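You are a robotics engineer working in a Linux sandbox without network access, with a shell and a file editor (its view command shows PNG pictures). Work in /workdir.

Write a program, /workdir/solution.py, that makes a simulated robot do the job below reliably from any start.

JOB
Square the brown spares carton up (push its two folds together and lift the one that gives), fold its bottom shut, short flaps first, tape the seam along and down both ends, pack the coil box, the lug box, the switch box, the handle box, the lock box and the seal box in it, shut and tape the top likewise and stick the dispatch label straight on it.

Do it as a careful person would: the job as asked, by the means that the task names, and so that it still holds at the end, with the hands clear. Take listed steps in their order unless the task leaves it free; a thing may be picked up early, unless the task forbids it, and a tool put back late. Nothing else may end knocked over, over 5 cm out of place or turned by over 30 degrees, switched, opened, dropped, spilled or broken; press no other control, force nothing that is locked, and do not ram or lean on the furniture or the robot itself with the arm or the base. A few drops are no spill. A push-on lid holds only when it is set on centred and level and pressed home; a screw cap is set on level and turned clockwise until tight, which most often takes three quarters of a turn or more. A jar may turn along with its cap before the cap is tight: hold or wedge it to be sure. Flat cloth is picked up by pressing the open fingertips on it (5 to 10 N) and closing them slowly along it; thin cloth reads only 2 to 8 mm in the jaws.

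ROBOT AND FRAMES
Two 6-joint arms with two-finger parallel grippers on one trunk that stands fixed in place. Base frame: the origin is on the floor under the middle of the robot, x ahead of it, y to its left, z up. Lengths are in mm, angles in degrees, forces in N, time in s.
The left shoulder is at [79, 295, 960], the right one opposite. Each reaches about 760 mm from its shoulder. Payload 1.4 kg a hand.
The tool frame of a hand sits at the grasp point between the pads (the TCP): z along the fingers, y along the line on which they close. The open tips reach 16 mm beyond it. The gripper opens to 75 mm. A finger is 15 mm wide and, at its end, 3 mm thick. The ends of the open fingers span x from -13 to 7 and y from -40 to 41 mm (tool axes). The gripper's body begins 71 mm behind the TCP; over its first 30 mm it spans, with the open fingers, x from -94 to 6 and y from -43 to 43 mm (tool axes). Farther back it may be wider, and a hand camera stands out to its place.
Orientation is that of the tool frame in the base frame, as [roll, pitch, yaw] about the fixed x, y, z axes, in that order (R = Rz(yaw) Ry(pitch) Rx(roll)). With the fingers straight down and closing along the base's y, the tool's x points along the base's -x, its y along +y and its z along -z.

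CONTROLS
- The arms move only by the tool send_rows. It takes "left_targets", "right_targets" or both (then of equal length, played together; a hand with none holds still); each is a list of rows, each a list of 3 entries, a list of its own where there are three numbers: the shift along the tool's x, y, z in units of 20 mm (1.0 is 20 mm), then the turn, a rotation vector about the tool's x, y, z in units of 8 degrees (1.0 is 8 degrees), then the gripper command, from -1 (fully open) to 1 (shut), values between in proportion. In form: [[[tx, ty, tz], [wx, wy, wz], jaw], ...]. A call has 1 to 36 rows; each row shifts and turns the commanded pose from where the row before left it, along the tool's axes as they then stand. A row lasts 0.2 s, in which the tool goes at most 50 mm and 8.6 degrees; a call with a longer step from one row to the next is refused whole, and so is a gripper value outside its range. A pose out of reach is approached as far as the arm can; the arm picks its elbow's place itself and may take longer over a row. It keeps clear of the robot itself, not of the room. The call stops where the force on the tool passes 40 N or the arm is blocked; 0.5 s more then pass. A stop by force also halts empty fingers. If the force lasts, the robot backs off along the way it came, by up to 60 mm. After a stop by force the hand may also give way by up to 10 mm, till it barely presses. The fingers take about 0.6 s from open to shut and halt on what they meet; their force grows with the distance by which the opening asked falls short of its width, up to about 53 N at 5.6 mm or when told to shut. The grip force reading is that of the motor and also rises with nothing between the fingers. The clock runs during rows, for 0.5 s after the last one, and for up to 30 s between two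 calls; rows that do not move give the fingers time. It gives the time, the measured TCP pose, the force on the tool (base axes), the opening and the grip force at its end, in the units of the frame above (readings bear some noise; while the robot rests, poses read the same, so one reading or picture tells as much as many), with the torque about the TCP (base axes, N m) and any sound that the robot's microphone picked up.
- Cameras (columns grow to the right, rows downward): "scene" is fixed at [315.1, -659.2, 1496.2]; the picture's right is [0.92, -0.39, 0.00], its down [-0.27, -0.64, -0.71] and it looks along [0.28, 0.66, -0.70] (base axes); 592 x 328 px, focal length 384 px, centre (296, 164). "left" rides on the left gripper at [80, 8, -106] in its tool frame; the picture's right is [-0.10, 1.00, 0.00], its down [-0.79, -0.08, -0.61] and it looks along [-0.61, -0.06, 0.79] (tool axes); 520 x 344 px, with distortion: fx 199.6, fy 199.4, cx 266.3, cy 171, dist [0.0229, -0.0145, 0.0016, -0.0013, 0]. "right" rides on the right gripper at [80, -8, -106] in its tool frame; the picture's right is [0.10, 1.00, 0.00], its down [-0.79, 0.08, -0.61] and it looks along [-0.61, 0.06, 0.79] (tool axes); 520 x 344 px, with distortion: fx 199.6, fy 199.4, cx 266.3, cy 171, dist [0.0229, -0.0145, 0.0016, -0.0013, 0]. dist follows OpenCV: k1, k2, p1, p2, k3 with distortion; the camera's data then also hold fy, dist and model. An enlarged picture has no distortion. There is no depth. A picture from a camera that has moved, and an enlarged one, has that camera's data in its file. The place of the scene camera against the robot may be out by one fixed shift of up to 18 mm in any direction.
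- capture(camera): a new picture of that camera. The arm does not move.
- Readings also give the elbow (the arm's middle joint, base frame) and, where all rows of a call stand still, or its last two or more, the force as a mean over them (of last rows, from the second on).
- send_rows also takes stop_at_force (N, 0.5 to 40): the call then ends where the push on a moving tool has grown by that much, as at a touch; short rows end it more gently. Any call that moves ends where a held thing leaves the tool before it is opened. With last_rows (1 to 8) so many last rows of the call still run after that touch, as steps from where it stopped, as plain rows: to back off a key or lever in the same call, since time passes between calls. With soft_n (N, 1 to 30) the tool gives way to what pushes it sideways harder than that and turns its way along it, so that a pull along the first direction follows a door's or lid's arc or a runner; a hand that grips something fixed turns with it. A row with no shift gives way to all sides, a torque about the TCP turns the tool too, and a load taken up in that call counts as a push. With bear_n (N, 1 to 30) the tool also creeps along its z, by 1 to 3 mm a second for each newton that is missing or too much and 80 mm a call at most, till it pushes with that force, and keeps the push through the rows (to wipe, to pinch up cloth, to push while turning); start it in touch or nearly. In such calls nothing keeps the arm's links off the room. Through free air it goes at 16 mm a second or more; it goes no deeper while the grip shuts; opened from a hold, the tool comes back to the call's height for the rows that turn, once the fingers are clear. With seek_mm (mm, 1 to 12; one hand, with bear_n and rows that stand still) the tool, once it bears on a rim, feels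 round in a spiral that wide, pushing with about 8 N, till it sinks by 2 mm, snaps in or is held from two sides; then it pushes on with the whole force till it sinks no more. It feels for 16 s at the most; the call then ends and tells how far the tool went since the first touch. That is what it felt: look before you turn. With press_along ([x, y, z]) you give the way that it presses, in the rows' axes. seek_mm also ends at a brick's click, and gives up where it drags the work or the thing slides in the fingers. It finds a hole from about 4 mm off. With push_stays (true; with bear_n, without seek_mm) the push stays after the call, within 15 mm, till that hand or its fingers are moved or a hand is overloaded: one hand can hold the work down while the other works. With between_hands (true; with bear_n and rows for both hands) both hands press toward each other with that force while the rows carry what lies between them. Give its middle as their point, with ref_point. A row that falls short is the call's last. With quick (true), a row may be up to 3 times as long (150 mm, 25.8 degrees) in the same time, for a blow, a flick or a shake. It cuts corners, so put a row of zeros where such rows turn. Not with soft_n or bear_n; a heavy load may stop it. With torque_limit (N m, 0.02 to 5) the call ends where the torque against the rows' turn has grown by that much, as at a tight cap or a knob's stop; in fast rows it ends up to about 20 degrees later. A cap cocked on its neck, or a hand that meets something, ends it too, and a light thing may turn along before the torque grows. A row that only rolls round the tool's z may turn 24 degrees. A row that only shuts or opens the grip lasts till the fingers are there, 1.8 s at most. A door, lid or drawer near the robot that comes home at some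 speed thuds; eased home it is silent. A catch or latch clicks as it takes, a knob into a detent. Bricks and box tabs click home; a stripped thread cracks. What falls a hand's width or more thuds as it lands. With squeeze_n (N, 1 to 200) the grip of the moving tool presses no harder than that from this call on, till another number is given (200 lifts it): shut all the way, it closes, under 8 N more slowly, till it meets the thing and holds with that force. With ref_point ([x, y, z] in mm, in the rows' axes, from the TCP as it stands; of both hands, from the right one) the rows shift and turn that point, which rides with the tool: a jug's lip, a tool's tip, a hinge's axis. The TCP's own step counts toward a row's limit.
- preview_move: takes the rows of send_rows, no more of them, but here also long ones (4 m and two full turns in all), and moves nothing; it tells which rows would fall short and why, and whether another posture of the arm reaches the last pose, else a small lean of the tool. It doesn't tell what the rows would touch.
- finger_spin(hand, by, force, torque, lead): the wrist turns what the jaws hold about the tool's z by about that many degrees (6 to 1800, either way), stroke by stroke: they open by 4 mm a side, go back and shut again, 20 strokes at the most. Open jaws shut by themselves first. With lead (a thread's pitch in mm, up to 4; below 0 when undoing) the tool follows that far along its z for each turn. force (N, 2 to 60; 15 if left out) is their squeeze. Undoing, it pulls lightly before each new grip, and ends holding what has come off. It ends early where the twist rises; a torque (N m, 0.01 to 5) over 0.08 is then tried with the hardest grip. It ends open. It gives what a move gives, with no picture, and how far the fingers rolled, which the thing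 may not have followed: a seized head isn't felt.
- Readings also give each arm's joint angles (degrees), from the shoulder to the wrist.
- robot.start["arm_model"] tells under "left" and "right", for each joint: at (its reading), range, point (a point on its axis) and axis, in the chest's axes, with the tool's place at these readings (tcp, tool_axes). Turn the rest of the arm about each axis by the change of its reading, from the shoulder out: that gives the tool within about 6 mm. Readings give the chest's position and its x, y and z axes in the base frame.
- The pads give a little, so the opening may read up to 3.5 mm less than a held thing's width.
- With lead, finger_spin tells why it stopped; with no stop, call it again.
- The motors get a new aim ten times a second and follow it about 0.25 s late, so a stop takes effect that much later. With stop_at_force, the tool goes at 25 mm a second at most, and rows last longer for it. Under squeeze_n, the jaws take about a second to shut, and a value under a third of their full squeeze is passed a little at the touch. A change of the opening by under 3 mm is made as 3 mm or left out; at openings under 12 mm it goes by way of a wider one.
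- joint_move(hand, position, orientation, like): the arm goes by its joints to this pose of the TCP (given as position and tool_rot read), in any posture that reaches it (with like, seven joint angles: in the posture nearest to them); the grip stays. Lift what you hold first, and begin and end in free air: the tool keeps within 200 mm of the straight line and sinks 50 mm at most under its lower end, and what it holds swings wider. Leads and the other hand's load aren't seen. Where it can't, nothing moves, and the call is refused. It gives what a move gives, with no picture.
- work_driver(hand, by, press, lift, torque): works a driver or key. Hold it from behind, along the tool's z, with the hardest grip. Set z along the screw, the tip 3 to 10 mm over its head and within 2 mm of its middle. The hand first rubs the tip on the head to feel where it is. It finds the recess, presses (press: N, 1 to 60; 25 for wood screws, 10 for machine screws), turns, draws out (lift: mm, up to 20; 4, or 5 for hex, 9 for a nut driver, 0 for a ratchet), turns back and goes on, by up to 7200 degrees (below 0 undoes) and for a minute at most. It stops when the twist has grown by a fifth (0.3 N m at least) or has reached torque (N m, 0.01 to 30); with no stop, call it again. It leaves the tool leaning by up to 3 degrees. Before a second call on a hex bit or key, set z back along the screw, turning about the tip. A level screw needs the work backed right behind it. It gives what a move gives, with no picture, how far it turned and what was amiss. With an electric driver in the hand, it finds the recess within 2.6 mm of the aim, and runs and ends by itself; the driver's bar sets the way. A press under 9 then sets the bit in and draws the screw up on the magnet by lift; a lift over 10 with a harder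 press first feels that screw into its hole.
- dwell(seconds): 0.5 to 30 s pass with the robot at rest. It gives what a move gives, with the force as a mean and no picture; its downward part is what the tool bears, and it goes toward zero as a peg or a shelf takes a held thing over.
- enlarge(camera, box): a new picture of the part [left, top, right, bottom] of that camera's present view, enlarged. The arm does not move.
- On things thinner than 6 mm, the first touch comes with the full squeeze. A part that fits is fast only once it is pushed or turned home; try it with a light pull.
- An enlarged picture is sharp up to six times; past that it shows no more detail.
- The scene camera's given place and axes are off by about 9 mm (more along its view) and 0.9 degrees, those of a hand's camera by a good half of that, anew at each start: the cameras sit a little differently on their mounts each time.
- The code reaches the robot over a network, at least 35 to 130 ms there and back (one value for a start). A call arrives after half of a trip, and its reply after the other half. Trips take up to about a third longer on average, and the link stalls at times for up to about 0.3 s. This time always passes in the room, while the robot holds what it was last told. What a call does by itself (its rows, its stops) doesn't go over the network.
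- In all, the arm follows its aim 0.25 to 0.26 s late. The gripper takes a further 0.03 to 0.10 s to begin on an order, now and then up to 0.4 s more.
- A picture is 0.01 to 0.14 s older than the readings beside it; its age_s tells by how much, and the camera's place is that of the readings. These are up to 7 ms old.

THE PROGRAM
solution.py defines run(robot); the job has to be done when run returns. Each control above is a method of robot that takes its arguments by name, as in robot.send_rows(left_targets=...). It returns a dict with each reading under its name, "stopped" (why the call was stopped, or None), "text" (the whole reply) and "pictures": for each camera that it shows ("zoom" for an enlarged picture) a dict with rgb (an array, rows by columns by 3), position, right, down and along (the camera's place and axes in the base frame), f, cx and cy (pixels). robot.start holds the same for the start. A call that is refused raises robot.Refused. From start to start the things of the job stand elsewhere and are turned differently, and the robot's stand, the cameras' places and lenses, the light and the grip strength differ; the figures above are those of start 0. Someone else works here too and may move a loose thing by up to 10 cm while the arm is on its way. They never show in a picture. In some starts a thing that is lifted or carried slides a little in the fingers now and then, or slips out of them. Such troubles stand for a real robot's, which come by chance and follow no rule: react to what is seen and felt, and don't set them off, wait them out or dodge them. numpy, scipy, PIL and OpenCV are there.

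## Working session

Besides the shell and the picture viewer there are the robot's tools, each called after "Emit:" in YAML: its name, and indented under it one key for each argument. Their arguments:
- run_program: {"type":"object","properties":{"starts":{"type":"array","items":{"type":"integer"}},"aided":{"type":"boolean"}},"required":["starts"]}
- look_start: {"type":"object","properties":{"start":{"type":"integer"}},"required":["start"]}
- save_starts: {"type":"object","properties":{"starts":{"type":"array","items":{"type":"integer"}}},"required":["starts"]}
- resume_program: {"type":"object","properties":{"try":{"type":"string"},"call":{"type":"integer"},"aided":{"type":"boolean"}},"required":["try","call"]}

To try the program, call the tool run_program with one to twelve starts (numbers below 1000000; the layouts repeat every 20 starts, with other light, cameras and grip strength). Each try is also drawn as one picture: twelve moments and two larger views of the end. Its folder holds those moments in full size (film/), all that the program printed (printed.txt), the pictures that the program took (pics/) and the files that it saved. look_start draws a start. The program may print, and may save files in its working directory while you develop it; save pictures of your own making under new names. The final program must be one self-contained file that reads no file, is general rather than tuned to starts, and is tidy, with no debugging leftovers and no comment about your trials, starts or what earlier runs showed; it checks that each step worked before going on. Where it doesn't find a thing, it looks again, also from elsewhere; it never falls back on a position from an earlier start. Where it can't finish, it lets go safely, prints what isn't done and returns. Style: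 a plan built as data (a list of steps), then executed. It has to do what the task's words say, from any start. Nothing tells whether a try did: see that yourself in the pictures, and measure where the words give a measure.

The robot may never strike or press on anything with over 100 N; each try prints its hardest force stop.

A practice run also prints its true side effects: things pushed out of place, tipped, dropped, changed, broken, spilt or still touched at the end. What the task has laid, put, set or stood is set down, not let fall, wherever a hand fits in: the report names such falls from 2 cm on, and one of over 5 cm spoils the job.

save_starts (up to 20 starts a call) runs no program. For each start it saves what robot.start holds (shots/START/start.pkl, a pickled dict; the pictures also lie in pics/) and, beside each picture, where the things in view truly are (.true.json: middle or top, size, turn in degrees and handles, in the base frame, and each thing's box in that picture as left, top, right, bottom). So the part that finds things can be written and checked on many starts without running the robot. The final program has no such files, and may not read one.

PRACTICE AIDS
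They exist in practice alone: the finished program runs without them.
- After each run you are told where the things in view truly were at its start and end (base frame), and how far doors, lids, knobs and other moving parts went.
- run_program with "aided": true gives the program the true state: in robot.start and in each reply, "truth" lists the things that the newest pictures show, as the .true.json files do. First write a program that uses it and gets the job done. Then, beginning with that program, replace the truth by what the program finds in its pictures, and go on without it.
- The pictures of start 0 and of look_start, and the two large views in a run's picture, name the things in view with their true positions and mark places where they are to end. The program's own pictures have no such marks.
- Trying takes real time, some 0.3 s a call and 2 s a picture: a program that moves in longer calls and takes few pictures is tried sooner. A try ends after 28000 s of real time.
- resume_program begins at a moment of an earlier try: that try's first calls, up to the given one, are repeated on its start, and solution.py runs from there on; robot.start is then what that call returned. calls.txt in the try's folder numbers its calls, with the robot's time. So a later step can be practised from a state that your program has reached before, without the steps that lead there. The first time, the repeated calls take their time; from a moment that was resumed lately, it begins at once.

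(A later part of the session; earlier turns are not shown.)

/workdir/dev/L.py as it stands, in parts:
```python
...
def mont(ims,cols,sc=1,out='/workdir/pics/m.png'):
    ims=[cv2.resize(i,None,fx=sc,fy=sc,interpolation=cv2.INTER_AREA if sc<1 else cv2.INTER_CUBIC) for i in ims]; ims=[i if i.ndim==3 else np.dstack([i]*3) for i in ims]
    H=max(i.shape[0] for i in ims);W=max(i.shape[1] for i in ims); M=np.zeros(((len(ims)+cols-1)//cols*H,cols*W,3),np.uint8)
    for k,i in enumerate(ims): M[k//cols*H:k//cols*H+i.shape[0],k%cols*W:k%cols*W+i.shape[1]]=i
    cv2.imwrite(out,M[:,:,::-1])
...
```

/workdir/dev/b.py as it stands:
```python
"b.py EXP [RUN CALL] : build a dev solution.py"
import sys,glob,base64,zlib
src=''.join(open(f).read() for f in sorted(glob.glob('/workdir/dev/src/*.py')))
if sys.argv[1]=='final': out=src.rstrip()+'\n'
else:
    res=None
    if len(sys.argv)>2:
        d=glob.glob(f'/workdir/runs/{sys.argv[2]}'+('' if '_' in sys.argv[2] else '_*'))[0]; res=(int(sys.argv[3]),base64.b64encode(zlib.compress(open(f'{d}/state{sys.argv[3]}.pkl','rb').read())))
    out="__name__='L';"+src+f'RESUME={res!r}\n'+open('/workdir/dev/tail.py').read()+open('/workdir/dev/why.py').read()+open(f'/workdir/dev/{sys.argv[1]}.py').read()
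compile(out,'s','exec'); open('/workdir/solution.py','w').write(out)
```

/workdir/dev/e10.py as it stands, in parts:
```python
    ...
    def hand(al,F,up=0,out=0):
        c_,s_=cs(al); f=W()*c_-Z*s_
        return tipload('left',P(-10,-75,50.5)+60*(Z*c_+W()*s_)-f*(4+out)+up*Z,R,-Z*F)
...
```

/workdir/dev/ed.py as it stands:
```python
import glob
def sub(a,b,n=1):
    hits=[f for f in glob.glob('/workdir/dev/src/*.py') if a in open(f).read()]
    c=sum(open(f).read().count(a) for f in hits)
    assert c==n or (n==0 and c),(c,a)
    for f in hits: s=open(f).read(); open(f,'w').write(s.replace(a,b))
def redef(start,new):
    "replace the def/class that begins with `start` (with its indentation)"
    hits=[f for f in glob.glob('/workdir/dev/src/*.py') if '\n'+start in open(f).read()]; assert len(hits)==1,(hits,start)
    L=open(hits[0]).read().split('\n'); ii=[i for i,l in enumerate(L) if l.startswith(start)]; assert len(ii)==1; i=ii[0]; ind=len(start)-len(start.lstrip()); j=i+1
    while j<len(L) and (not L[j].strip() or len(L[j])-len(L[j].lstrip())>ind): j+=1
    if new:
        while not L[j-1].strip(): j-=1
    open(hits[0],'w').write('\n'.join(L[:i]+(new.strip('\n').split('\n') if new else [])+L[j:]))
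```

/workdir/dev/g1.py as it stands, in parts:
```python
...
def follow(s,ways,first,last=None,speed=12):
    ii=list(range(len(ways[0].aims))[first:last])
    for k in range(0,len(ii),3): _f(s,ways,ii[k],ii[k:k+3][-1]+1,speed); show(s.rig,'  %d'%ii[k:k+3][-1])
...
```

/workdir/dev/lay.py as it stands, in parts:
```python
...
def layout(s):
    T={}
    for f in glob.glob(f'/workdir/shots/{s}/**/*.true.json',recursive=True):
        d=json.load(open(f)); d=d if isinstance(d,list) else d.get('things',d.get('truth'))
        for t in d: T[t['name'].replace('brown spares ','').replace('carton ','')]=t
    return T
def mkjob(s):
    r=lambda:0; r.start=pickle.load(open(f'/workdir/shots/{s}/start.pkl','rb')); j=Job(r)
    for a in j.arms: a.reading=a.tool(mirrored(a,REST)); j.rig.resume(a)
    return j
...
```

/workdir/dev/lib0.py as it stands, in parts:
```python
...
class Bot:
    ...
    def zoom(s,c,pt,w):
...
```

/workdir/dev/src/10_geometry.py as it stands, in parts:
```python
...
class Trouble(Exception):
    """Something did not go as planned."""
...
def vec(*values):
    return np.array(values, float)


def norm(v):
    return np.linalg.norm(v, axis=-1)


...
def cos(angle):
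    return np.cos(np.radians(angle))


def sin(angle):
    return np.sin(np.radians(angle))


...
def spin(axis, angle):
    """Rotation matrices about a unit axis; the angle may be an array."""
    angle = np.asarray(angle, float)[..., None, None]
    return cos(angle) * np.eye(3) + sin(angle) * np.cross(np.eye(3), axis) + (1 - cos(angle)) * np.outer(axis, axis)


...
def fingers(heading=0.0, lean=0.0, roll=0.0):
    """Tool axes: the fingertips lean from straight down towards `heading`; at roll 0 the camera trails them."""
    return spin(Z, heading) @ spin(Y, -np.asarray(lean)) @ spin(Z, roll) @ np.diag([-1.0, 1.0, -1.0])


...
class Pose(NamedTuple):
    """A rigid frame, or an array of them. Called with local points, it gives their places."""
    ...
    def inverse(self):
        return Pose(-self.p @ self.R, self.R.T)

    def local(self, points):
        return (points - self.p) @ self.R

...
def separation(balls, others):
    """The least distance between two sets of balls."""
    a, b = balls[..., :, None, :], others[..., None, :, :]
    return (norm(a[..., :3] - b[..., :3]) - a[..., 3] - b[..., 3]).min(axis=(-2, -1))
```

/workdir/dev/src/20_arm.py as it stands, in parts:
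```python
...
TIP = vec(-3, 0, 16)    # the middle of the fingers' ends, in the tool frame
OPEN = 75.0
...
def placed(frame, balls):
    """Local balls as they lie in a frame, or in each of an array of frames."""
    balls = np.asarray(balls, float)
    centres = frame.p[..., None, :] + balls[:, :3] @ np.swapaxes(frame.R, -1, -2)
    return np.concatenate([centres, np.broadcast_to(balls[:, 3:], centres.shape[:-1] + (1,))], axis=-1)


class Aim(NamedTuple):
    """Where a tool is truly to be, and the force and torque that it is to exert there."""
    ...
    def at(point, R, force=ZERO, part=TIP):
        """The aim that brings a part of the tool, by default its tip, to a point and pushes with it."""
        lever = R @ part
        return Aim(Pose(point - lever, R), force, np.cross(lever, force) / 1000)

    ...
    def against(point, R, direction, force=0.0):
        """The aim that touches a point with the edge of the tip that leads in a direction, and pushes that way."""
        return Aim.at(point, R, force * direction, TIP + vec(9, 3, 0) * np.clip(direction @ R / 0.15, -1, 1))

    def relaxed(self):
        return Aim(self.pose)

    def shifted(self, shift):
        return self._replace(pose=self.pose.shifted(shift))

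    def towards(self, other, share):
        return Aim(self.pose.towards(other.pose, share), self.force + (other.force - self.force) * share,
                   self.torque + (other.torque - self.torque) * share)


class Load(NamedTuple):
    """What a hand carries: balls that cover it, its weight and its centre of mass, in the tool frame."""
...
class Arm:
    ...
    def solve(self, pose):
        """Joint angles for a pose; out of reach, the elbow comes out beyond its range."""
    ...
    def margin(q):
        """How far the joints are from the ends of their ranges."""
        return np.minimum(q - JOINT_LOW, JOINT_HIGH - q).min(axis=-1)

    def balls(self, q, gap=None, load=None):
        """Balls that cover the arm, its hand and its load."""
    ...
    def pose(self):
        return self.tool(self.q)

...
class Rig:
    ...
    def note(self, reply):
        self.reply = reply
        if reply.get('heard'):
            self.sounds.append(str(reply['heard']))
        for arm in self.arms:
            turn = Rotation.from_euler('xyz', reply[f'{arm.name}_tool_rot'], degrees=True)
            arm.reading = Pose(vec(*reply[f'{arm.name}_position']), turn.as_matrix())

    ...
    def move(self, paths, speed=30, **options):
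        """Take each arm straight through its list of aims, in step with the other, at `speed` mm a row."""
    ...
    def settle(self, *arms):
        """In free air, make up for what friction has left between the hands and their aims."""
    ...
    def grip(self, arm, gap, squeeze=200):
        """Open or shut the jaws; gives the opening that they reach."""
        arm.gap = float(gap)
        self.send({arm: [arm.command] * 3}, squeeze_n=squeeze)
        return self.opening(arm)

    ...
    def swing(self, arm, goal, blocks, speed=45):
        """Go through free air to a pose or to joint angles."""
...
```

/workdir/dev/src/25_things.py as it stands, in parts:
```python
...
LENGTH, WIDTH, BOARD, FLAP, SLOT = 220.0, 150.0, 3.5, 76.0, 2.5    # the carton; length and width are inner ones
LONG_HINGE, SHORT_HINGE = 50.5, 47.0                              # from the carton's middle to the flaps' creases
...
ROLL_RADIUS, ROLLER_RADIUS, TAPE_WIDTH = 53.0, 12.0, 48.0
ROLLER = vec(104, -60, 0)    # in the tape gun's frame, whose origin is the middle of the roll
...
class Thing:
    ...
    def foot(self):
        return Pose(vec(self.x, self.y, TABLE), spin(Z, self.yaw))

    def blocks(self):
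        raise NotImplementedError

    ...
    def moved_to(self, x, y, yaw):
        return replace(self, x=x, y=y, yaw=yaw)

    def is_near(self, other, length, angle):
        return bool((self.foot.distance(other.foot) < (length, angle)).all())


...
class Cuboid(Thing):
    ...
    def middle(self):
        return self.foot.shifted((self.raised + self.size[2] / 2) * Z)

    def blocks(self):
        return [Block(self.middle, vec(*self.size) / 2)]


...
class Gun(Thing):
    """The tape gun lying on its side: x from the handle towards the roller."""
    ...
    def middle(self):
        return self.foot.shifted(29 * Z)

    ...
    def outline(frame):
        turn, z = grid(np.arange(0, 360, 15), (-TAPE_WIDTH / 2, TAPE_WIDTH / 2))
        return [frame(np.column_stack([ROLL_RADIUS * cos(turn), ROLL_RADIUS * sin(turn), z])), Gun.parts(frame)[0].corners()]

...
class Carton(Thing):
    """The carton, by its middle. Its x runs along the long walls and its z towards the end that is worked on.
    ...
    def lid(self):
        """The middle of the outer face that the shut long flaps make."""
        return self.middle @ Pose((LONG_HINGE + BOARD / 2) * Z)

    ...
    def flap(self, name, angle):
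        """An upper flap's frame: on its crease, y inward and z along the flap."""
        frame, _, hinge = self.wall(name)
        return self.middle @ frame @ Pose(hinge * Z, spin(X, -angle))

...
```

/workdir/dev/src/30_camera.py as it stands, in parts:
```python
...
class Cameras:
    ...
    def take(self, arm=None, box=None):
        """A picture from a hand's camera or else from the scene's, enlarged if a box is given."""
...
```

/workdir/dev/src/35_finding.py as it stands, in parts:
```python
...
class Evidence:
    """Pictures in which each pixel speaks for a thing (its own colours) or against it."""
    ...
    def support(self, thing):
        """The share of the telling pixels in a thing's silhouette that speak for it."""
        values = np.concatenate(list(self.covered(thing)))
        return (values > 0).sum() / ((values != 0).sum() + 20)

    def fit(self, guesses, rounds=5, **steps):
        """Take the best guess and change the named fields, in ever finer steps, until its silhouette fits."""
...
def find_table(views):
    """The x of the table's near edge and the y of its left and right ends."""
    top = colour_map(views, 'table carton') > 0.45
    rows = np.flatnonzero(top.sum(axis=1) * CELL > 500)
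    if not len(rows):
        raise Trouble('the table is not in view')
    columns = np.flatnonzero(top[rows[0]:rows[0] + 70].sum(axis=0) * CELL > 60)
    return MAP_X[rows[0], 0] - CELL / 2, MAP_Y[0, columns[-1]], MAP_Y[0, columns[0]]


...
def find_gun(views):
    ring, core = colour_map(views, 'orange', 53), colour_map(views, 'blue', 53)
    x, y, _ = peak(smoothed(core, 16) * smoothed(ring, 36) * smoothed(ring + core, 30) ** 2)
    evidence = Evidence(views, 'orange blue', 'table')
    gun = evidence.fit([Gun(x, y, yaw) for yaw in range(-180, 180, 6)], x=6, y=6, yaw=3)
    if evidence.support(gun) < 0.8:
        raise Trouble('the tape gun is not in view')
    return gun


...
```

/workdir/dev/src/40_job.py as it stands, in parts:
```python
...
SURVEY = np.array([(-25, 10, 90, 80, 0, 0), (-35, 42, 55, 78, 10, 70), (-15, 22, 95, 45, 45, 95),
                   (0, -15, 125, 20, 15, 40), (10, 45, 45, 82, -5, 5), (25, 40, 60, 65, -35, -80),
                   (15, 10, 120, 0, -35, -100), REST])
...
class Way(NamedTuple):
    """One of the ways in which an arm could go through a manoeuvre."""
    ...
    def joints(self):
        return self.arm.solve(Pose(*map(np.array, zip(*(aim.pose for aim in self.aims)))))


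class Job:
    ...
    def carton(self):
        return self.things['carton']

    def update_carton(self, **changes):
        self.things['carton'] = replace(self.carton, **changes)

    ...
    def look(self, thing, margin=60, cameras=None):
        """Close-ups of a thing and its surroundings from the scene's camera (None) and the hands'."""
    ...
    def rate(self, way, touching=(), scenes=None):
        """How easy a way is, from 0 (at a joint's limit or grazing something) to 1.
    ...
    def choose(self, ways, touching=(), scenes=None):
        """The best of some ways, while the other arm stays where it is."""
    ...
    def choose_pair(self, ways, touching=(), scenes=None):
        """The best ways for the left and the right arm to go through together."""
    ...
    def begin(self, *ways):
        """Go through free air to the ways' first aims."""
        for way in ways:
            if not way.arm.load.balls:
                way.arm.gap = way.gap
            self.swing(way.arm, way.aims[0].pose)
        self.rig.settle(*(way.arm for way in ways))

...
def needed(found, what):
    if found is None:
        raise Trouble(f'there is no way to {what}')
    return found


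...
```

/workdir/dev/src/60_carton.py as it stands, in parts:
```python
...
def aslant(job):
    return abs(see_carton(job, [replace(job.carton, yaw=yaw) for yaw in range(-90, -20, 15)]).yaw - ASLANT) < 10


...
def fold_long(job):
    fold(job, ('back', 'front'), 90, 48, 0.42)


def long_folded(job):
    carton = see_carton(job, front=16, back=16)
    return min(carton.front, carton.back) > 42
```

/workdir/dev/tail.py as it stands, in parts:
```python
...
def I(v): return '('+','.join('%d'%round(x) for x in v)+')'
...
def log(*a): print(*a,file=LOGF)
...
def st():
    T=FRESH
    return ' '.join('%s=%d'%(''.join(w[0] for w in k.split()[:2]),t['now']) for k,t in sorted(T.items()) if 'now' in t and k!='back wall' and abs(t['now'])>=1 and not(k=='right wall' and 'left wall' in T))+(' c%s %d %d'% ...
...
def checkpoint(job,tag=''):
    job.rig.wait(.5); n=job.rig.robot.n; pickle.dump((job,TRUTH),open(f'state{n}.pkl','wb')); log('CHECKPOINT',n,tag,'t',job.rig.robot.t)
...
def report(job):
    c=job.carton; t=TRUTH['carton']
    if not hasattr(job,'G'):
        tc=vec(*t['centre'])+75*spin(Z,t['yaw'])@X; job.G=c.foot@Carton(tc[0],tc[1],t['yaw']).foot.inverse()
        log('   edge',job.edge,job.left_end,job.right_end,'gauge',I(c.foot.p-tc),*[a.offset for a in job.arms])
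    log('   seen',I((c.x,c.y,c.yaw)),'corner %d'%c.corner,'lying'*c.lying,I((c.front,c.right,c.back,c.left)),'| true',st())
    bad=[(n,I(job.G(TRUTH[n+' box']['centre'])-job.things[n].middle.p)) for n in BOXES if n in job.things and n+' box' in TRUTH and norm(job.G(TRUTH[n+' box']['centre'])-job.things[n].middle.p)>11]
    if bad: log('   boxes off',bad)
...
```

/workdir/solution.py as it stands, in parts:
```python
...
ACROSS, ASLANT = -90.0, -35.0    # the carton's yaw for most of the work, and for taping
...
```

View /workdir/pics/m.png

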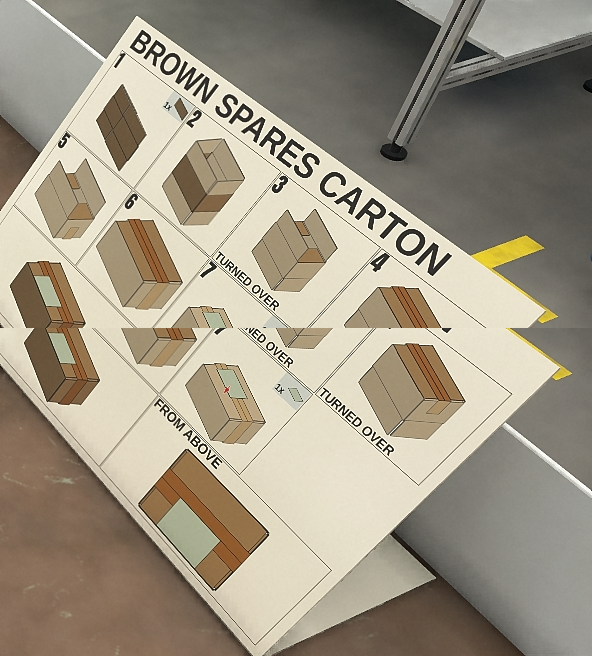

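```bash
cd /workdir; cat dev/e13.py; for r in 026 027; do echo "--- $r"; head -c 2500 runs/${r}_*/printed.txt; done; grep -n -A14 "def gunload\|def takegun\|def rollerat\|def gunpose" dev/lib0.py | head -70
```

```text
def run(robot):
    b=Bot(robot); fake=robot.__class__.__name__=='Fake'
    c=V(500,-116,866); yaw=-66
    U=lambda: rot(Z,yaw)@X; W=lambda: rot(Z,yaw)@Y
    P=lambda a,bb,z: c+a*U()+bb*W()+z*Z
    loc=lambda p: I(rot(Z,-yaw)@(p-c))
    d=-U()
    def to(a,z,l,F,s=0,q=0):
        b.go('right',*gunload(P(a,s+1,z),d,l,F),step=10,astep=4)
        if not q: print(loc(rollerat(b)),I(rot(Z,-yaw)@b.r['right_ft_force']+4*Z))
    def snap(): b.zoom('scene',P(20,0,40),330)
    b.go('left',V(480,260,900)); to(-150,80,10,0*Z,q=1); to(-15,85,0,0*Z,q=1); to(-15,66,0,0*Z)
    for F in (2,3,4,5,6): to(-15,65,0,-F*Z)
    snap(); to(-15,65,0,-2*Z); to(-45,65,0,-2*Z); snap(); to(-45,75,0,0*Z,q=1); to(-70,75,0,0*Z,q=1); to(-70,65,0,-7*Z); snap()
    to(-100,65,0,-7*Z); snap(); to(-50,65,0,-7*Z); to(30,65,0,-7*Z); snap(); to(80,65,0,-7*Z)
    R=lean(-U(),-45); H=lambda z,F: tipload('left',P(-68,0,52+z),R,-F*Z)
    b.jgo('left',*H(80,0)); b.go('left',*H(0,0),step=15); b.go('left',*H(0,20),step=15)
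    to(103,65,-5,-6*Z); to(115,64,-5,-4*Z+1*d); to(122,55,-5,-2*Z+3*d); to(122,45,-5,6*d); to(122,20,-5,6*d); to(122,-10,-5,6*d); to(122,-30,-5,6*d); snap()
    for a in (135,150,165,180,195,210): to(a,-30,-5,0*Z)
    to(200,60,0,0*Z,-60); snap(); b.grip('right',0,1)
--- 026
(-4,-6,75) (1,2,1)
(-3,-13,68) (1,2,3)
(-4,-15,68) (0,1,1)
(-3,-15,68) (-1,1,4)
(-2,-18,67) (0,-1,2)
  !! 592.6 ['rip']
(-4,-18,67) (0,-1,2)
(-3,-16,68) (-1,-1,-1)
(-30,-11,68) (1,0,1)
  !! 599.7 ['snap, rip']
(-53,-16,67) (0,0,8)
  !! 601.0 ['rip']
(-69,-13,67) (0,-1,7)
  !! 602.6 ['rip']
(-43,-12,67) (0,-1,5)
  !! 604.7 ['rip, rip']
(39,-21,67) (0,0,3)
(86,-25,67) (-1,-1,2)
(111,-27,67) (0,0,1)
(112,-27,68) (0,1,1)
(86,-26,68) (1,1,2)
(37,-33,71) (0,0,0)
(30,-21,67) (2,1,4)
  !! 620.1 ['rip']
(21,-2,65) (0,1,8)
(16,11,64) (1,-1,11)
  !! 623.5 ['snap']
(148,0,-4) (0,1,-2)
(165,-8,-5) (-1,-1,-1)
(180,-8,-4) (0,0,0)
(196,-8,-2) (0,1,0)
(209,-7,-2) (-2,-3,-3)
(226,-7,-1) (-1,-1,-1)
(208,-67,87) (2,2,2)
--- 027
(38, 38) t39.3 l (426,30,756) e (-1,21,-7) (3,1,2) F (-1,7,3) g 0.0 lw=2 c(430,-91,742) -90 0
 t39.3 r (428,-357,755) e (4,-23,-3) (-4,-2,0) F (-1,-7,3) g 0.0 lw=2 c(430,-91,742) -90 0
14 2.0 (429,-355,771) (-1,-13,-1) 22 2.0 (429,-352,776) (1,-21,1) 28 2.0 (429,-350,778) (-1,-24,1) 34 2.0 (429,-349,781) (-1,-32,2) 
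(28, 28) t55.9 l (428,26,759) e (-1,26,-6) (4,1,1) F (-2,6,1) g 0.0 lw=2 c(431,-92,742) -91 0
 t55.9 r (429,-357,756) e (7,-27,-4) (-4,-2,0) F (-1,-7,2) g 0.0 lw=2 c(431,-92,742) -91 0
14 2.0 (430,-354,773) (0,-13,0) 22 2.0 (430,-351,777) (0,-20,0) 28 2.0 (430,-349,779) (1,-26,1) 34 2.0 (431,-348,781) (1,-33,2) 
(45, 43) t73.3 l (427,30,756) e (-1,19,-3) (2,1,2) F (0,8,2) g 0.0 lw=2 c(430,-91,742) -91 0
 t73.3 r (424,-359,754) e (4,-20,-3) (-3,-2,0) F (0,-7,2) g 0.0 lw=2 c(430,-91,742) -91 0
14 2.0 (425,-356,771) (2,-12,-1) 22 2.0 (425,-354,774) (0,-18,0) 28 11.1 (425,-350,778) (0,-23,1) 
 t78.7 r (425,-350,778) e (12,-86,-46) (-19,-12,4) F (0,-23,1) g 0.0 lw=11 c(430,-92,742) -91 0
142:def gunpose(roller,d,lean_):
143-    "hand pose for the roller centre at `roller`, running along d, handle leaning forward by lean_"
144-    c,s=cs(lean_); gx=-(Z*c+d*s); gy=-(d*c-Z*s); G=np.column_stack([gx,gy,np.cross(gx,gy)])
145-    return roller+G@(GRIP-ROLLER),G@GR
146:def gunload(roller,d,lean_,F,W=4.):
147-    p,R=gunpose(roller,d,lean_); com=p+R@GR.T@(V(-18,-15,0)-GRIP)
148-    return loaded('right',p,R,F+W*Z,np.cross((roller-p)/1000,F)+np.cross((com-p)/1000,W*Z))
149:def rollerat(b): p,R=b.pose('right'); return p+R@GR.T@(ROLLER-GRIP)
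150:def takegun(b,c,yaw):
151-    G=rot(Z,yaw); o=np.array(c,float)+G@V(37.5,9.5,0); p=o+G@GRIP; R=G@down(0,10)
152-    b.jaw['right']=-1
153-    b.jgo('right',p+90*Z,R); b.go('right',p,step=20); b.grip('right',0,4,squeeze_n=200)
154-    G=rot(Z,32); p=o+G@GRIP-V(20,0,0); b.go('right',*loaded('right',p+4*Z,G@down(0,10),4*Z,G@V(0,-.36,0)),step=15); b.go('right',p,G@down(0,10),step=10); b.grip('right',75,3); p=b.pose('right')[0]; b.go('right',p+90*Z)
155-    p[2]=766; b.jgo('right',p+90*Z,G@GR); b.go('right',p,step=20); b.grip('right',0,4); b.show('right'); b.cap('right')
156-    b.go('right',p+150*Z,step=15); b.cap('right')
157-def tipload(h,tip,R,F):
158-    return loaded(h,tip-R[:,2]*16,R,F,np.cross(R[:,2]*.016,F))
```

```bash
cd /workdir/dev; grep -n "^GR\|^GRIP" lib0.py; python3 -c "
from L import *
fs=sorted(glob.glob('/workdir/runs/026*/pics/*zoom.png'))[-7:]; mont([cv2.imread(f)[:,:,::-1] for f in fs[:1]+fs[2:]],2); print(fs)"
```

```text
141:GRIP=V(-108,-27,-3); GR=down(180,-35); ROLLER=V(104,-60,0)
['/workdir/runs/026_start7/pics/365_zoom.png', '/workdir/runs/026_start7/pics/368_zoom.png', '/workdir/runs/026_start7/pics/372_zoom.png', '/workdir/runs/026_start7/pics/374_zoom.png', '/workdir/runs/026_start7/pics/377_zoom.png', '/workdir/runs/026_start7/pics/389_zoom.png', '/workdir/runs/026_start7/pics/398_zoom.png']
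```

View /workdir/pics/m.png

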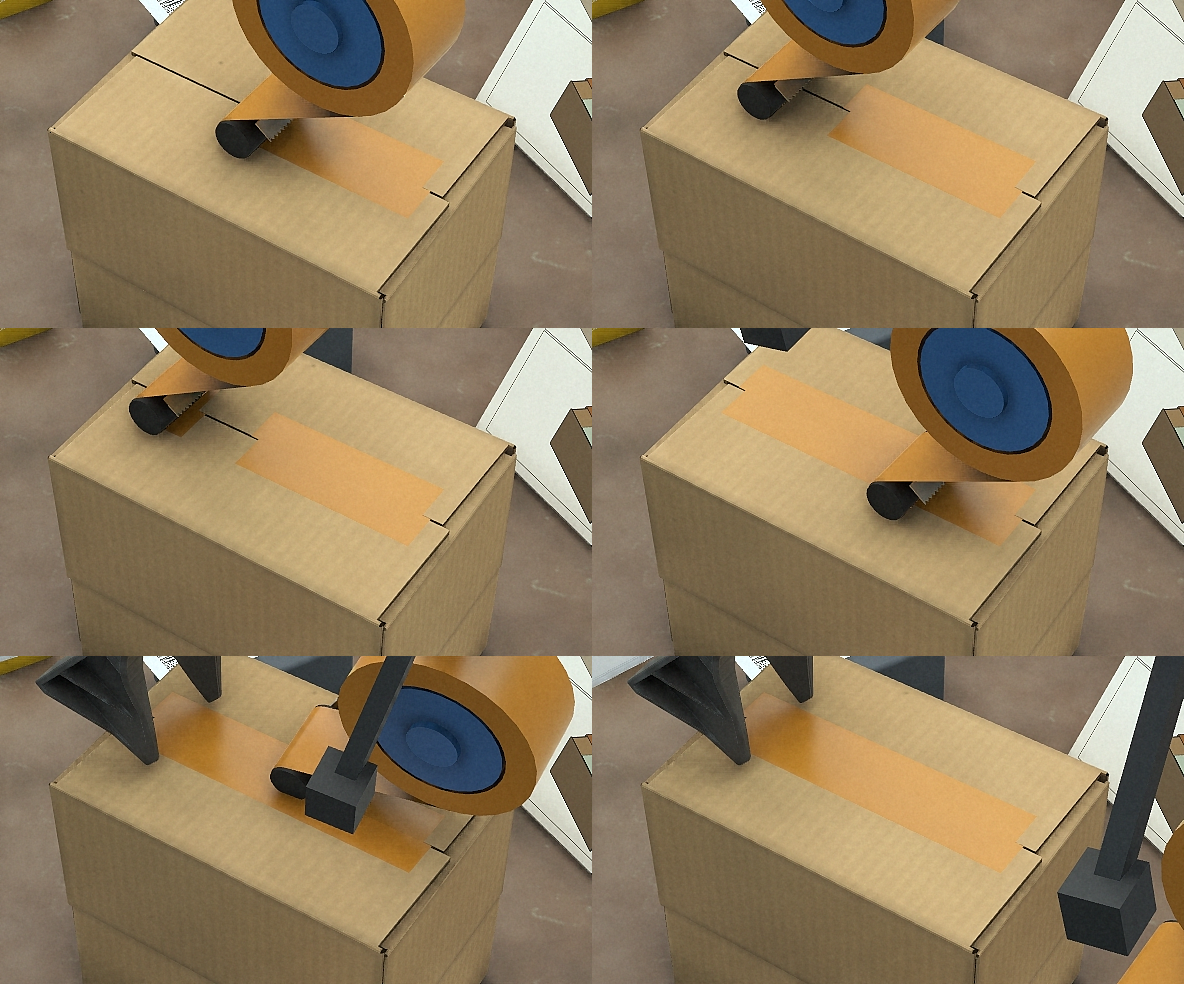

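```bash
cd /workdir/dev; cat lay.py; cat > t2.py <<'EOF'
from lay import *
j=mkjob(0); 
GB=[(x,-27,0,17) for x in(-180,-150,-120)]+[(30*cos(a),30*sin(a),0,33) for a in range(0,360,60)]+[(x,y,z,r) for x,y,r in((72,-45,22),(104,-60,14)) for z in(-15,15)]
G0=np.column_stack([-Z,X,-Y])
def hold(pitch,gx=-85):
    held=Pose(vec(gx,-27,-3),fingers(0,pitch,180)).inverse()
    j.right.load=Load(tuple(map(tuple,placed(held,GB))),4,held((-18,-15,0))); return held
def stroke(held,a,b,n,Ls):
    m=j.carton.middle
    for L in Ls:
        R=m.R@spin(Y,-L)@G0@held.R.T
        yield Way(j.right,[Aim.at(m(p),R,part=held(ROLLER)) for p in(a+25*n,a,b,b+25*n)],note=L)
def holds(us,vs,toes,leans,rolls,gap):
    for u,v,toe,lean,roll in itertools.product(us,vs,toes,leans,rolls):
        yield Way(j.left,[Aim.against(j.carton.lid((u,v,0)),fingers(j.carton.yaw+toe,lean,roll),-Z)]*4,gap,note=(u,v,toe,lean,roll))
def best(ways):
    ways=[(j.rate(w,['carton']),w) for w in ways]
    S=[[(e,w,w.arm.balls(w.joints(),w.gap),w.arm.margin(w.joints()).min()) for e,w in ways if w.arm is a and e>0] for a in j.arms]
    c=[(min(a[3]-3,b[3]-3,(separation(a[2],b[2]).min()-15)/2),a[1].note,b[1].note) for a in S[0] for b in S[1]]
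    return max(c) if c else (-99,)
if __name__=='__main__':
  j.edge=250
  for pitch in(-15,0,15):
    held=hold(pitch)
    for yaw in(-35,-50,-65):
        out=[]
        for x in(370,420,470):
            res=[]
            for y in(-200,-150,-100,-50):
                r=[]
                for lower in(0,90):
                    j.things={'carton':Carton(x,y,yaw,90,False,lower,90,90,90,90)}
                    V=list(holds([-62],[0],[0],[30,38,46,54],[0],75)); H=list(holds([0,40],[35],[0,-25,-50],[35,50],[0,90,-90],0))
                    r+=[best(V+list(stroke(held,vec(108,0,64),vec(10,0,64),Z,(-25,-10,5)))),best(V+list(stroke(held,vec(125,0,-10),vec(125,0,45),X,(-15,-25,-35)))),
                        best(H+list(stroke(held,vec(-125,0,-10),vec(-125,0,45),-X,(45,))))]
                res.append((min(a[0] for a in r),y,I([a[0] for a in r])))
            out.append('x%d y%d %s'%(x,*max(res)[1:]))
        print(pitch,yaw,*out,flush=True)
EOF
time python3 t2.py
```

```text
from L import *
def layout(s):
    T={}
    for f in glob.glob(f'/workdir/shots/{s}/**/*.true.json',recursive=True):
        d=json.load(open(f)); d=d if isinstance(d,list) else d.get('things',d.get('truth'))
        for t in d: T[t['name'].replace('brown spares ','').replace('carton ','')]=t
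    return T
def mkjob(s):
    r=lambda:0; r.start=pickle.load(open(f'/workdir/shots/{s}/start.pkl','rb')); j=Job(r)
    for a in j.arms: a.reading=a.tool(mirrored(a,REST)); j.rig.resume(a)
    return j
if __name__=='__main__':
  ims=[]
  for s in range(20):
    T=layout(s); im=np.full((190,330,3),255,np.uint8)
    px=lambda P:np.int32(np.stack([(500-P[...,1])/4,(950-P[...,0])/4],-1))
    for y in range(-800,500,100): cv2.line(im,tuple(map(int,px(vec(200,y)))),tuple(map(int,px(vec(950,y)))),(120,120,255) if y==0 else (225,225,225))
    for x in range(200,950,100): cv2.line(im,tuple(map(int,px(vec(x,-820)))),tuple(map(int,px(vec(x,500)))),(120,120,255) if x==400 else (225,225,225))
    for n,t in T.items():
        if n=='carton': c=vec(*t['centre'])+75*spin(Z,t['yaw'])@X; B=Carton(c[0],c[1],t['yaw']).blocks(); col=(210,170,110)
        elif n=='blue tape gun': c=vec(*t['centre'])+spin(Z,t['yaw'])@vec(37.5,9.5,0); B=Gun(c[0],c[1],t['yaw']).blocks(); col=(0,0,255)
        elif n.endswith('box') or 'feeder' in n or 'card' in n: B=[tblock(t)]; col=(200,0,0) if 'box' in n else (60,60,60)
        else: continue
        for b in B: cv2.fillConvexPoly(im,cv2.convexHull(px(b.corners())),col)
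    cv2.putText(im,str(s),(300,20),0,.5,(0,0,0)); cv2.rectangle(im,(0,0),(329,189),(0,0,0)); ims.append(im)
  mont(ims,4)
-15 -35 x370 y-50 (18,3,-99,-99,-99,-99) x420 y-50 (19,11,-99,2,1,-99) x470 y-50 (19,21,1,6,12,-99)
-15 -50 x370 y-50 (19,-99,1,2,-99,-99) x420 y-50 (19,3,-4,4,-99,-99) x470 y-50 (19,11,-9,7,-99,-99)
-15 -65 x370 y-50 (19,-99,-3,5,-99,-99) x420 y-50 (19,0,-5,5,-99,-99) x470 y-50 (19,4,-12,7,-99,1)
0 -35 x370 y-50 (19,27,20,19,23,1) x420 y-50 (19,27,13,19,27,1) x470 y-50 (19,27,1,19,27,3)
0 -50 x370 y-100 (19,30,1,19,16,5) x420 y-50 (19,37,-4,19,20,1) x470 y-150 (19,27,-9,19,27,0)
0 -65 x370 y-100 (19,27,-4,17,10,1) x420 y-100 (19,35,-15,19,14,1) x470 y-100 (19,36,-17,19,19,-12)
15 -35 x370 y-50 (19,27,20,19,27,25) x420 y-100 (19,22,17,19,22,17) x470 y-50 (19,9,1,19,28,14)
15 -50 x370 y-200 (19,18,9,19,18,14) x420 y-200 (19,21,1,19,21,1) x470 y-200 (19,23,-8,19,23,-1)
15 -65 x370 y-150 (19,32,-12,19,32,1) x420 y-150 (19,35,-15,19,35,-10) x470 y-150 (19,38,-20,19,38,-16)
real	0m19.822s
user	0m19.918s
sys	0m0.060s
```

```bash
cd /workdir/dev; cat > t3.py <<'EOF'
from t2 import *
j.edge=250
for pitch in(15,25):
    held=hold(pitch)
    for yaw in(-25,-35,-45):
        out=[]
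        for x in(345,410,470):
            res=[]
            for y in(-160,-110,-60):
                r=[]
                for lower in(0,90):
                    j.things={'carton':Carton(x,y,yaw,90,False,lower,90,90,90,90)}
                    H=list(holds([-30,0,30],[35,55],[0,-25,-50],[35,50,62],[0,90,-90],0))
                    r+=[best(H+list(stroke(held,vec(-125,0,-10),vec(-125,0,45),-X,(42,))))]
                res.append((min(a[0] for a in r),y,I([a[0] for a in r]),r[0][1:2]))
            out.append('x%d %s %s'%(x,' '.join(a[2] for a in res),max(res)[3]))
        print(pitch,yaw,*out,flush=True)
j.right.load=Load()
for s in range(20):
    T=layout(s); t=T.get('blue tape gun')
    if t: c=vec(*t['centre'])+spin(Z,t['yaw'])@vec(37.5,9.5,0); print(s,I(c),t['yaw'],[I([j.right.margin(j.right.solve(Gun(c[0],c[1],t['yaw']).middle@Pose(vec(-85,-27,-3),fingers(d,p,180)))) for d in(0,15,30,45)]) for p in(15,25)])
EOF
time python3 t3.py
```

```text
15 -25 x345 (12,-99) (16,3) (23,13) ((30, 55, -50, 62, 0),) x410 (10,-99) (15,2) (23,12) ((30, 55, -25, 35, 0),) x470 (12,-99) (17,6) (25,15) ((30, 55, -50, 62, 0),)
15 -35 x345 (18,5) (25,15) (29,25) ((30, 55, -50, 50, 0),) x410 (16,4) (24,14) (21,25) ((30, 55, -50, 62, 0),) x470 (19,7) (23,17) (15,18) ((30, 55, -50, 62, 0),)
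15 -45 x345 (24,16) (19,25) (12,15) ((30, 55, -50, 62, 0),) x410 (18,15) (9,18) (5,9) ((0, 55, -50, 62, 0),) x470 (13,12) (8,9) (-1,7) ((0, 55, -50, 62, 0),)
25 -25 x345 (22,7) (27,14) (30,23) ((30, 55, -50, 35, 0),) x410 (19,3) (24,11) (30,21) ((30, 55, -50, 35, 0),) x470 (20,5) (26,13) (29,23) ((30, 55, -50, 50, 0),)
25 -35 x345 (24,16) (26,26) (28,28) ((30, 55, -50, 62, 0),) x410 (26,13) (28,23) (21,28) ((30, 55, -50, 62, 0),) x470 (28,15) (23,25) (15,18) ((30, 55, -50, 62, 0),)
25 -45 x345 (22,22) (19,23) (12,15) ((30, 55, -50, 62, 0),) x410 (18,20) (9,18) (5,9) ((0, 55, -50, 62, 0),) x470 (13,12) (8,9) (-1,7) ((0, 55, -50, 62, 0),)
real	0m35.820s
user	0m35.919s
sys	0m0.056s
```

```bash
cd /workdir/dev; cat > x_.py <<'EOF'
from ed import *
redef("def turn_aslant(", '''
def leading_ways(job, goal):
    """Ways to pinch an upright long flap and lead the carton over the table by it."""
    carton = job.carton
    for arm, name, along, heading, lean in itertools.product(
            job.arms, ('front', 'back'), (0, -40, 40), (0, 180), (0, 20, 40)):
        pinch = carton.foot.inverse() @ carton.flap(name, 0) @ Pose(vec(along, 0, FLAP - 14), fingers(heading, lean))
        aims = [Aim(carton.foot.towards(goal.foot, share) @ pinch) for share in np.linspace(0, 1, 4)]
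        yield Way(arm, [aims[0].shifted(55 * Z), *aims, aims[-1].shifted(55 * Z)], 45, abs(along) / 200 + lean / 300)


def turn_aslant(job):
    carton = job.carton
    goal = carton.moved_to(job.site[0], job.site[1] + 35, ASLANT)
    scenes = [carton.blocks(carton.middle.towards(goal.middle, share)) for share in (0, *np.linspace(0, 1, 4), 1)]
    way = needed(job.choose(leading_ways(job, goal), ['carton'], scenes), 'take the carton by a flap')
    job.begin(way)
    job.follow([way], 1, 2)
    job.rig.grip(way.arm, 0)
    job.follow([way], 2, -1, speed=10)
    job.things['carton'] = goal
    job.rig.grip(way.arm, way.gap)
    job.follow([way], -1)
''')
EOF
python3 x_.py; cat > src/70_taping.py <<'EOF'
# ------------------------------------------------------------------------------------------------- the tape gun

GUN_WEIGHT, GUN_CENTRE, HANDLE = 4.0, vec(-18, -15, 0), vec(-85, -27, -3)
GUN_BALLS = ([(x, -27, 0, 17) for x in (-180, -150, -120)] + [(30 * cos(a), 30 * sin(a), 0, 33) for a in range(0, 360, 60)]
             + [(x, y, z, r) for x, y, r in ((72, -45, 22), (104, -60, 14)) for z in (-15, 15)])
TAPING_GRIP = Pose(HANDLE, fingers(0, 20, 180))
TURNING_GRIPS = [Pose(HANDLE, fingers(0, lean)) for lean in (0, 10, 20, 30)]


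@dataclass(frozen=True)
class HeldGun:
    """The gun in a tool, by how far it has shifted and turned in the jaws."""
    tool: Pose
    x: float = 0.0
    z: float = 0.0
    roll: float = 0.0
    pitch: float = 0.0

    @property
    def in_tool(self):
        slip = Pose(HANDLE + (self.x, 0, self.z), spin(Y, self.pitch) @ spin(X, self.roll)) @ Pose(-HANDLE)
        return TAPING_GRIP.inverse() @ slip

    def solids(self):
        return Gun.outline(self.tool @ self.in_tool)


def gun_load(in_tool):
    return Load(tuple(placed(in_tool, GUN_BALLS)), GUN_WEIGHT, in_tool(GUN_CENTRE))


def locate_gun(job):
    views = []
    for q in SURVEY[:2]:
        job.swing(job.right, q)
        views.append(job.cameras.take(job.right))
    job.things['gun'] = find_gun(views + [job.cameras.take()])
    return job.things['gun']


def handle_way(job, grip, *places):
    """The way to the gun's handle in one place and on to further ones."""
    aims = [Aim(place.middle @ grip) for place in places]
    return Way(job.right, [aims[0].shifted(70 * Z), *aims, aims[-1].shifted(70 * Z)], 62, note=grip)


def grasp_gun(job, way):
    """Take hold of the handle after a last look at it."""
    planned = job.things['gun']
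    job.begin(way)
    evidence = Evidence([job.cameras.take(job.right)], 'orange blue', 'table')
    gun = evidence.fit([planned], x=4, y=4, yaw=2)
    if evidence.support(gun) < 0.8 or not gun.is_near(planned, 15, 8):
        raise Trouble('the tape gun has been moved')
    grasp = Aim(gun.middle @ way.note)
    job.rig.move({job.right: [grasp.shifted(35 * Z), grasp]}, 15)
    job.rig.settle(job.right)
    if not 18 < job.rig.grip(job.right, 0) < 32:
        raise Trouble('the jaws missed the handle')


def shift_gun(job, goal):
    """Lead the gun over the table to another place."""
    ways = [handle_way(job, grip, job.things['gun'], goal) for grip in TURNING_GRIPS]
    way = needed(job.choose(ways, ['gun']), 'turn the tape gun')
    grasp_gun(job, way)
    job.right.load = gun_load(way.note.inverse())
    job.rig.move({job.right: [aim.shifted(10 * Z) for aim in (job.right.aim, way.aims[-2])]}, 12)
    release_gun(job, way, goal)


def release_gun(job, way, place):
    job.rig.settle(job.right)
    job.rig.move({job.right: [way.aims[-2]]}, 6)
    weight, job.right.load = job.right.load, Load()
    lever = job.right.aim.pose.R @ weight.centre
    job.right.aim = Aim(job.right.aim.pose, weight.weight * Z, np.cross(lever, weight.weight * Z) / 1000)
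    job.rig.move({job.right: [way.aims[-2]]}, 6)
    job.rig.grip(job.right, way.gap)
    job.follow([way], -1, speed=20)
    job.things['gun'] = place


def handy_place(job):
    """A place near its own where the gun can be taken and left with the grip for taping."""
    home = job.gun_place
    places = [(home.moved_to(home.x + x, home.y + y, home.yaw + turn), norm(vec(x, y)) / 200 + turn / 150)
              for x, y, turn in itertools.product((0, -25, -50), (0, 25, 50, 75), range(0, 61, 10))]
    ways = [handle_way(job, TAPING_GRIP, place)._replace(cost=cost, note=place) for place, cost in places
            if place.x > job.edge + 80]
    return needed(job.choose(ways, ['gun'], [[job.table]] * 3), 'take the tape gun').note


def fetch_gun(job):
    if job.rate(handle_way(job, TAPING_GRIP, locate_gun(job)), ['gun']) < 0.2:
        shift_gun(job, handy_place(job))
    grasp_gun(job, handle_way(job, TAPING_GRIP, job.things['gun']))
    del job.things['gun']
    job.held_gun = HeldGun(job.right.pose)
    job.right.load = gun_load(job.held_gun.in_tool)
    job.rig.move({job.right: [job.right.aim.shifted(90 * Z)]}, 12)


def gun_held(job):
    """See how the gun sits in the jaws."""
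    guess = replace(job.held_gun, tool=job.right.pose)
    evidence = Evidence(job.look(guess, 20), 'orange blue', 'table carton pale dark')
    job.held_gun = evidence.fit([guess], x=3, z=3, roll=2, pitch=2)
    job.right.load = gun_load(job.held_gun.in_tool)
    return evidence.support(job.held_gun) > 0.7


# ------------------------------------------------------------------------------------------------------ taping

ROLLING = LONG_HINGE + BOARD / 2 + ROLLER_RADIUS    # the height of the roller's axis on the seam
BESIDE = LENGTH / 2 + BOARD + ROLLER_RADIUS         # and how far out it is on an end wall


class Stretch(NamedTuple):
    """A part of the tape's course: where the roller's axis goes in the carton's frame and how the gun leans there."""
    start: np.ndarray
    end: np.ndarray
    normal: np.ndarray
    leans: tuple


STRETCHES = {'right half': Stretch(vec(106, 0, ROLLING), vec(0, 0, ROLLING), Z, (-10, -25, 5)),
             'left half': Stretch(vec(10, 0, ROLLING), vec(-106, 0, ROLLING), Z, (10, 0, 20)),
             'right end': Stretch(vec(BESIDE, 0, -12), vec(BESIDE, 0, 43), X, (-22, -32, -15)),
             'left end': Stretch(vec(-BESIDE, 0, 43), vec(-BESIDE, 0, -12), -X, (45, 52, 40))}


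def rolling_ways(job, stretch, force):
    middle, gun = job.carton.middle, job.held_gun.in_tool
    for rank, lean in enumerate(stretch.leans):
        R = middle.R @ spin(Y, -lean) @ np.column_stack([-Z, X, -Y]) @ gun.R.T
        normal = middle.R @ stretch.normal
        first, last = (Aim.at(middle(point), R, -force * normal, gun(ROLLER)) for point in stretch[:2])
        aims = [first.relaxed().shifted(25 * normal), first.relaxed(), first, last, last.relaxed(),
                last.relaxed().shifted(25 * normal)]
        yield Way(job.right, aims, cost=rank / 10)


def shutting_ways(job):
    """Ways to press both long flaps down with the open left hand."""
    for lean in (38, 46, 54):
        R = fingers(job.carton.yaw, lean)
        aims = [Aim.against(job.carton.lid((-66, 0, height)), R, -Z, force)
                for height, force in ((75, 0), (40, 0), (20, 10), (0, 20), (0, 24), (0, 18))]
        yield Way(job.left, aims, OPEN, lean / 100)


def steadying_ways(job):
    """Ways to hold the carton down by its back flap."""
    for along, toe, lean in itertools.product((0, 30), (0, 25, 50), (35, 50, 62)):
        press = Aim.against(job.carton.lid((along, 52, 0)), fingers(job.carton.yaw - toe, lean), -Z, 18)
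        yield Way(job.left, [press.relaxed().shifted(40 * Z), press.relaxed()] + [press] * 4, cost=lean / 200)


EOF
cat > g3.py <<'EOF'
def rl(job,tag=''):
    m=job.carton.middle; p=(job.right.pose@job.held_gun.in_tool)
    log('  ',tag,'#%d'%job.rig.robot.n,'roller',I(m.local(p(ROLLER))),'axis',I(p.R[:,2]@m.R*57),'F',I((vec(*job.rig.reply['right_ft_force'])+4*Z)@m.R),'left',I(m.local(job.left.pose(TIP))),st())
def experiment(job):
    turn_aslant(job); log(aslant(job)); report(job); checkpoint(job)
    fold_long(job); log(long_folded(job)); report(job); checkpoint(job)
    fetch_gun(job); log(gun_held(job),job.held_gun.x,job.held_gun.z,job.held_gun.roll,job.held_gun.pitch); checkpoint(job)
    pair=needed(job.choose_pair([*shutting_ways(job),*rolling_ways(job,STRETCHES['right half'],7)],['carton']),'x')
    job.begin(pair[0]); job.follow(pair[:1],1,speed=10); job.update_carton(front=90,back=90,left=90,right=90); rl(job)
    job.begin(pair[1]); log(gun_held(job),job.held_gun.x,job.held_gun.z,job.held_gun.roll,job.held_gun.pitch); checkpoint(job)
WHY=1
EOF
python3 b.py g3 042 161
```

```text
(no output)
```

Emit:
resume_program:
  try: "042_start0"
  call: 161
  aided: true

```text
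start 0: the program ran to its end; ended at 294 s after 0 calls; force stops 0; side effects: none; picture: runs/044_start0/film.png
truly, at the start (base frame, mm): brown spares carton middle [493.0, -65.0, 742.0], turned -75.0 degrees; coil box middle [620.0, 199.0, 759.0], turned -93.0 degrees; brown spares carton inside top [450.0, -76.0, 818.0], turned -75.0 degrees; lug box middle [615.0, 103.0, 757.0], turned 108.0 degrees; switch box middle [524.0, 132.0, 755.0], turned -177.0 degrees; handle box middle [436.0, 208.0, 754.0], turned -80.0 degrees; lock box middle [573.0, 320.0, 753.0], turned -13.0 degrees; seal box middle [492.0, 302.0, 752.0], turned -3.0 degrees; dispatch label middle [725.0, 154.0, 815.0], turned -79.0 degrees; brown spares carton front bottom flap middle [407.0, -88.0, 742.0], turned to 0.0 degrees (shut 90.0, open 0.0); brown spares carton left bottom flap middle [402.0, -53.0, 748.0], turned to 0.0 degrees (shut 90.0, open 0.0); brown spares carton back bottom flap middle [445.0, -233.0, 751.0], turned to 0.0 degrees (shut 90.0, open 0.0); brown spares carton left wall middle [484.0, -31.0, 748.0], turned to 2.0 degrees (shut 90.0, open 0.0); brown spares carton back wall middle [531.0, -210.0, 751.0], turned to 178.0 degrees (shut 90.0, open 0.0); brown spares carton left top flap middle [567.0, -10.0, 748.0], turned to 0.0 degrees (shut 90.0, open 0.0); brown spares carton front top flap middle [579.0, -43.0, 742.0], turned to 0.0 degrees (shut 90.0, open 0.0)
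truly, at the end (base frame, mm): brown spares carton middle [389.0, -141.0, 866.0], turned -95.0 degrees; coil box middle [620.0, 199.0, 759.0], turned -93.0 degrees; brown spares carton inside top [465.0, -148.0, 911.0], turned -95.0 degrees; lug box middle [615.0, 103.0, 757.0], turned 108.0 degrees; switch box middle [400.0, 278.0, 755.0], turned 73.0 degrees; handle box middle [436.0, 208.0, 754.0], turned -80.0 degrees; lock box middle [573.0, 320.0, 753.0], turned -13.0 degrees; seal box middle [492.0, 302.0, 752.0], turned -3.0 degrees; dispatch label middle [725.0, 154.0, 815.0], turned -79.0 degrees; brown spares carton front bottom flap middle [389.0, -141.0, 955.0], turned to 0.0 degrees (shut 90.0, open 0.0); brown spares carton right bottom flap middle [457.0, -219.0, 916.0], turned to 86.2 degrees (shut 90.0, open 0.0); brown spares carton right wall middle [456.0, -257.0, 866.0], turned to 92.0 degrees (shut 90.0, open 0.0); brown spares carton left bottom flap middle [473.0, -72.0, 917.0], turned to 84.2 degrees (shut 90.0, open 0.0); brown spares carton back bottom flap middle [542.0, -150.0, 955.0], turned to 0.0 degrees (shut 90.0, open 0.0); brown spares carton front top flap middle [390.0, -142.0, 778.0], turned to 2.4 degrees (shut 90.0, open 0.0); brown spares carton back wall middle [542.0, -150.0, 866.0], turned to 88.0 degrees (shut 90.0, open 0.0)
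truly, parts that move: brown spares carton front bottom flap turns from 90 (shut) to 0 (open) degrees: 0 at the start, 0 to 0 on the way, 0 at the end; brown spares carton left bottom flap turns from 90 (shut) to 0 (open) degrees: 0 at the start, 0 to 84.2 on the way, 84.2 at the end; brown spares carton back bottom flap turns from 90 (shut) to 0 (open) degrees: 0 at the start, 0 to 0 on the way, 0 at the end; brown spares carton left wall turns from 90 (shut) to 0 (open) degrees: 2 at the start, 2 to 2 on the way, 2 at the end; brown spares carton back wall turns from 90 (shut) to 0 (open) degrees: 178 at the start, 88 to 178 on the way, 88 at the end; brown spares carton left top flap turns from 90 (shut) to 0 (open) degrees: 0 at the start, 0 to 0 on the way, 0 at the end; brown spares carton front top flap turns from 90 (shut) to 0 (open) degrees: 0 at the start, 0 to 2.4 on the way, 2.4 at the end; brown spares carton right bottom flap turns from 90 (shut) to 0 (open) degrees: 86.2 at the start, 86.2 to 86.2 on the way, 86.2 at the end
EXC Trouble('there is no way to take the carton by a flap')
```

```bash
cd /workdir; dev/lg
```

```text
# /workdir/runs/044_start0
   NO WAY l cost0.33 margin(11,32,46,48,36,11) q3 =99 table=249 own(74,28,28,28,28,74) sep=-18
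   NO WAY r cost0.20 margin(-3,-3,10,10,9,-5) q4 =99 table=272 own(79,31,31,31,31,79) sep=185
Traceback (most recent call last):
  File "solution.py", line 1837, in run
    try: experiment(job)
         ~~~~~~~~~~^^^^^
  File "solution.py", line 1883, in experiment
    turn_aslant(job); log(aslant(job)); report(job); checkpoint(job)
    ~~~~~~~~~~~^^^^^
  File "solution.py", line 1555, in turn_aslant
    way = needed(job.choose(leading_ways(job, goal), ['carton'], scenes), 'take the carton by a flap')
  File "solution.py", line 1165, in needed
    raise Trouble(f'there is no way to {what}')
L.Trouble: there is no way to take the carton by a flap
```

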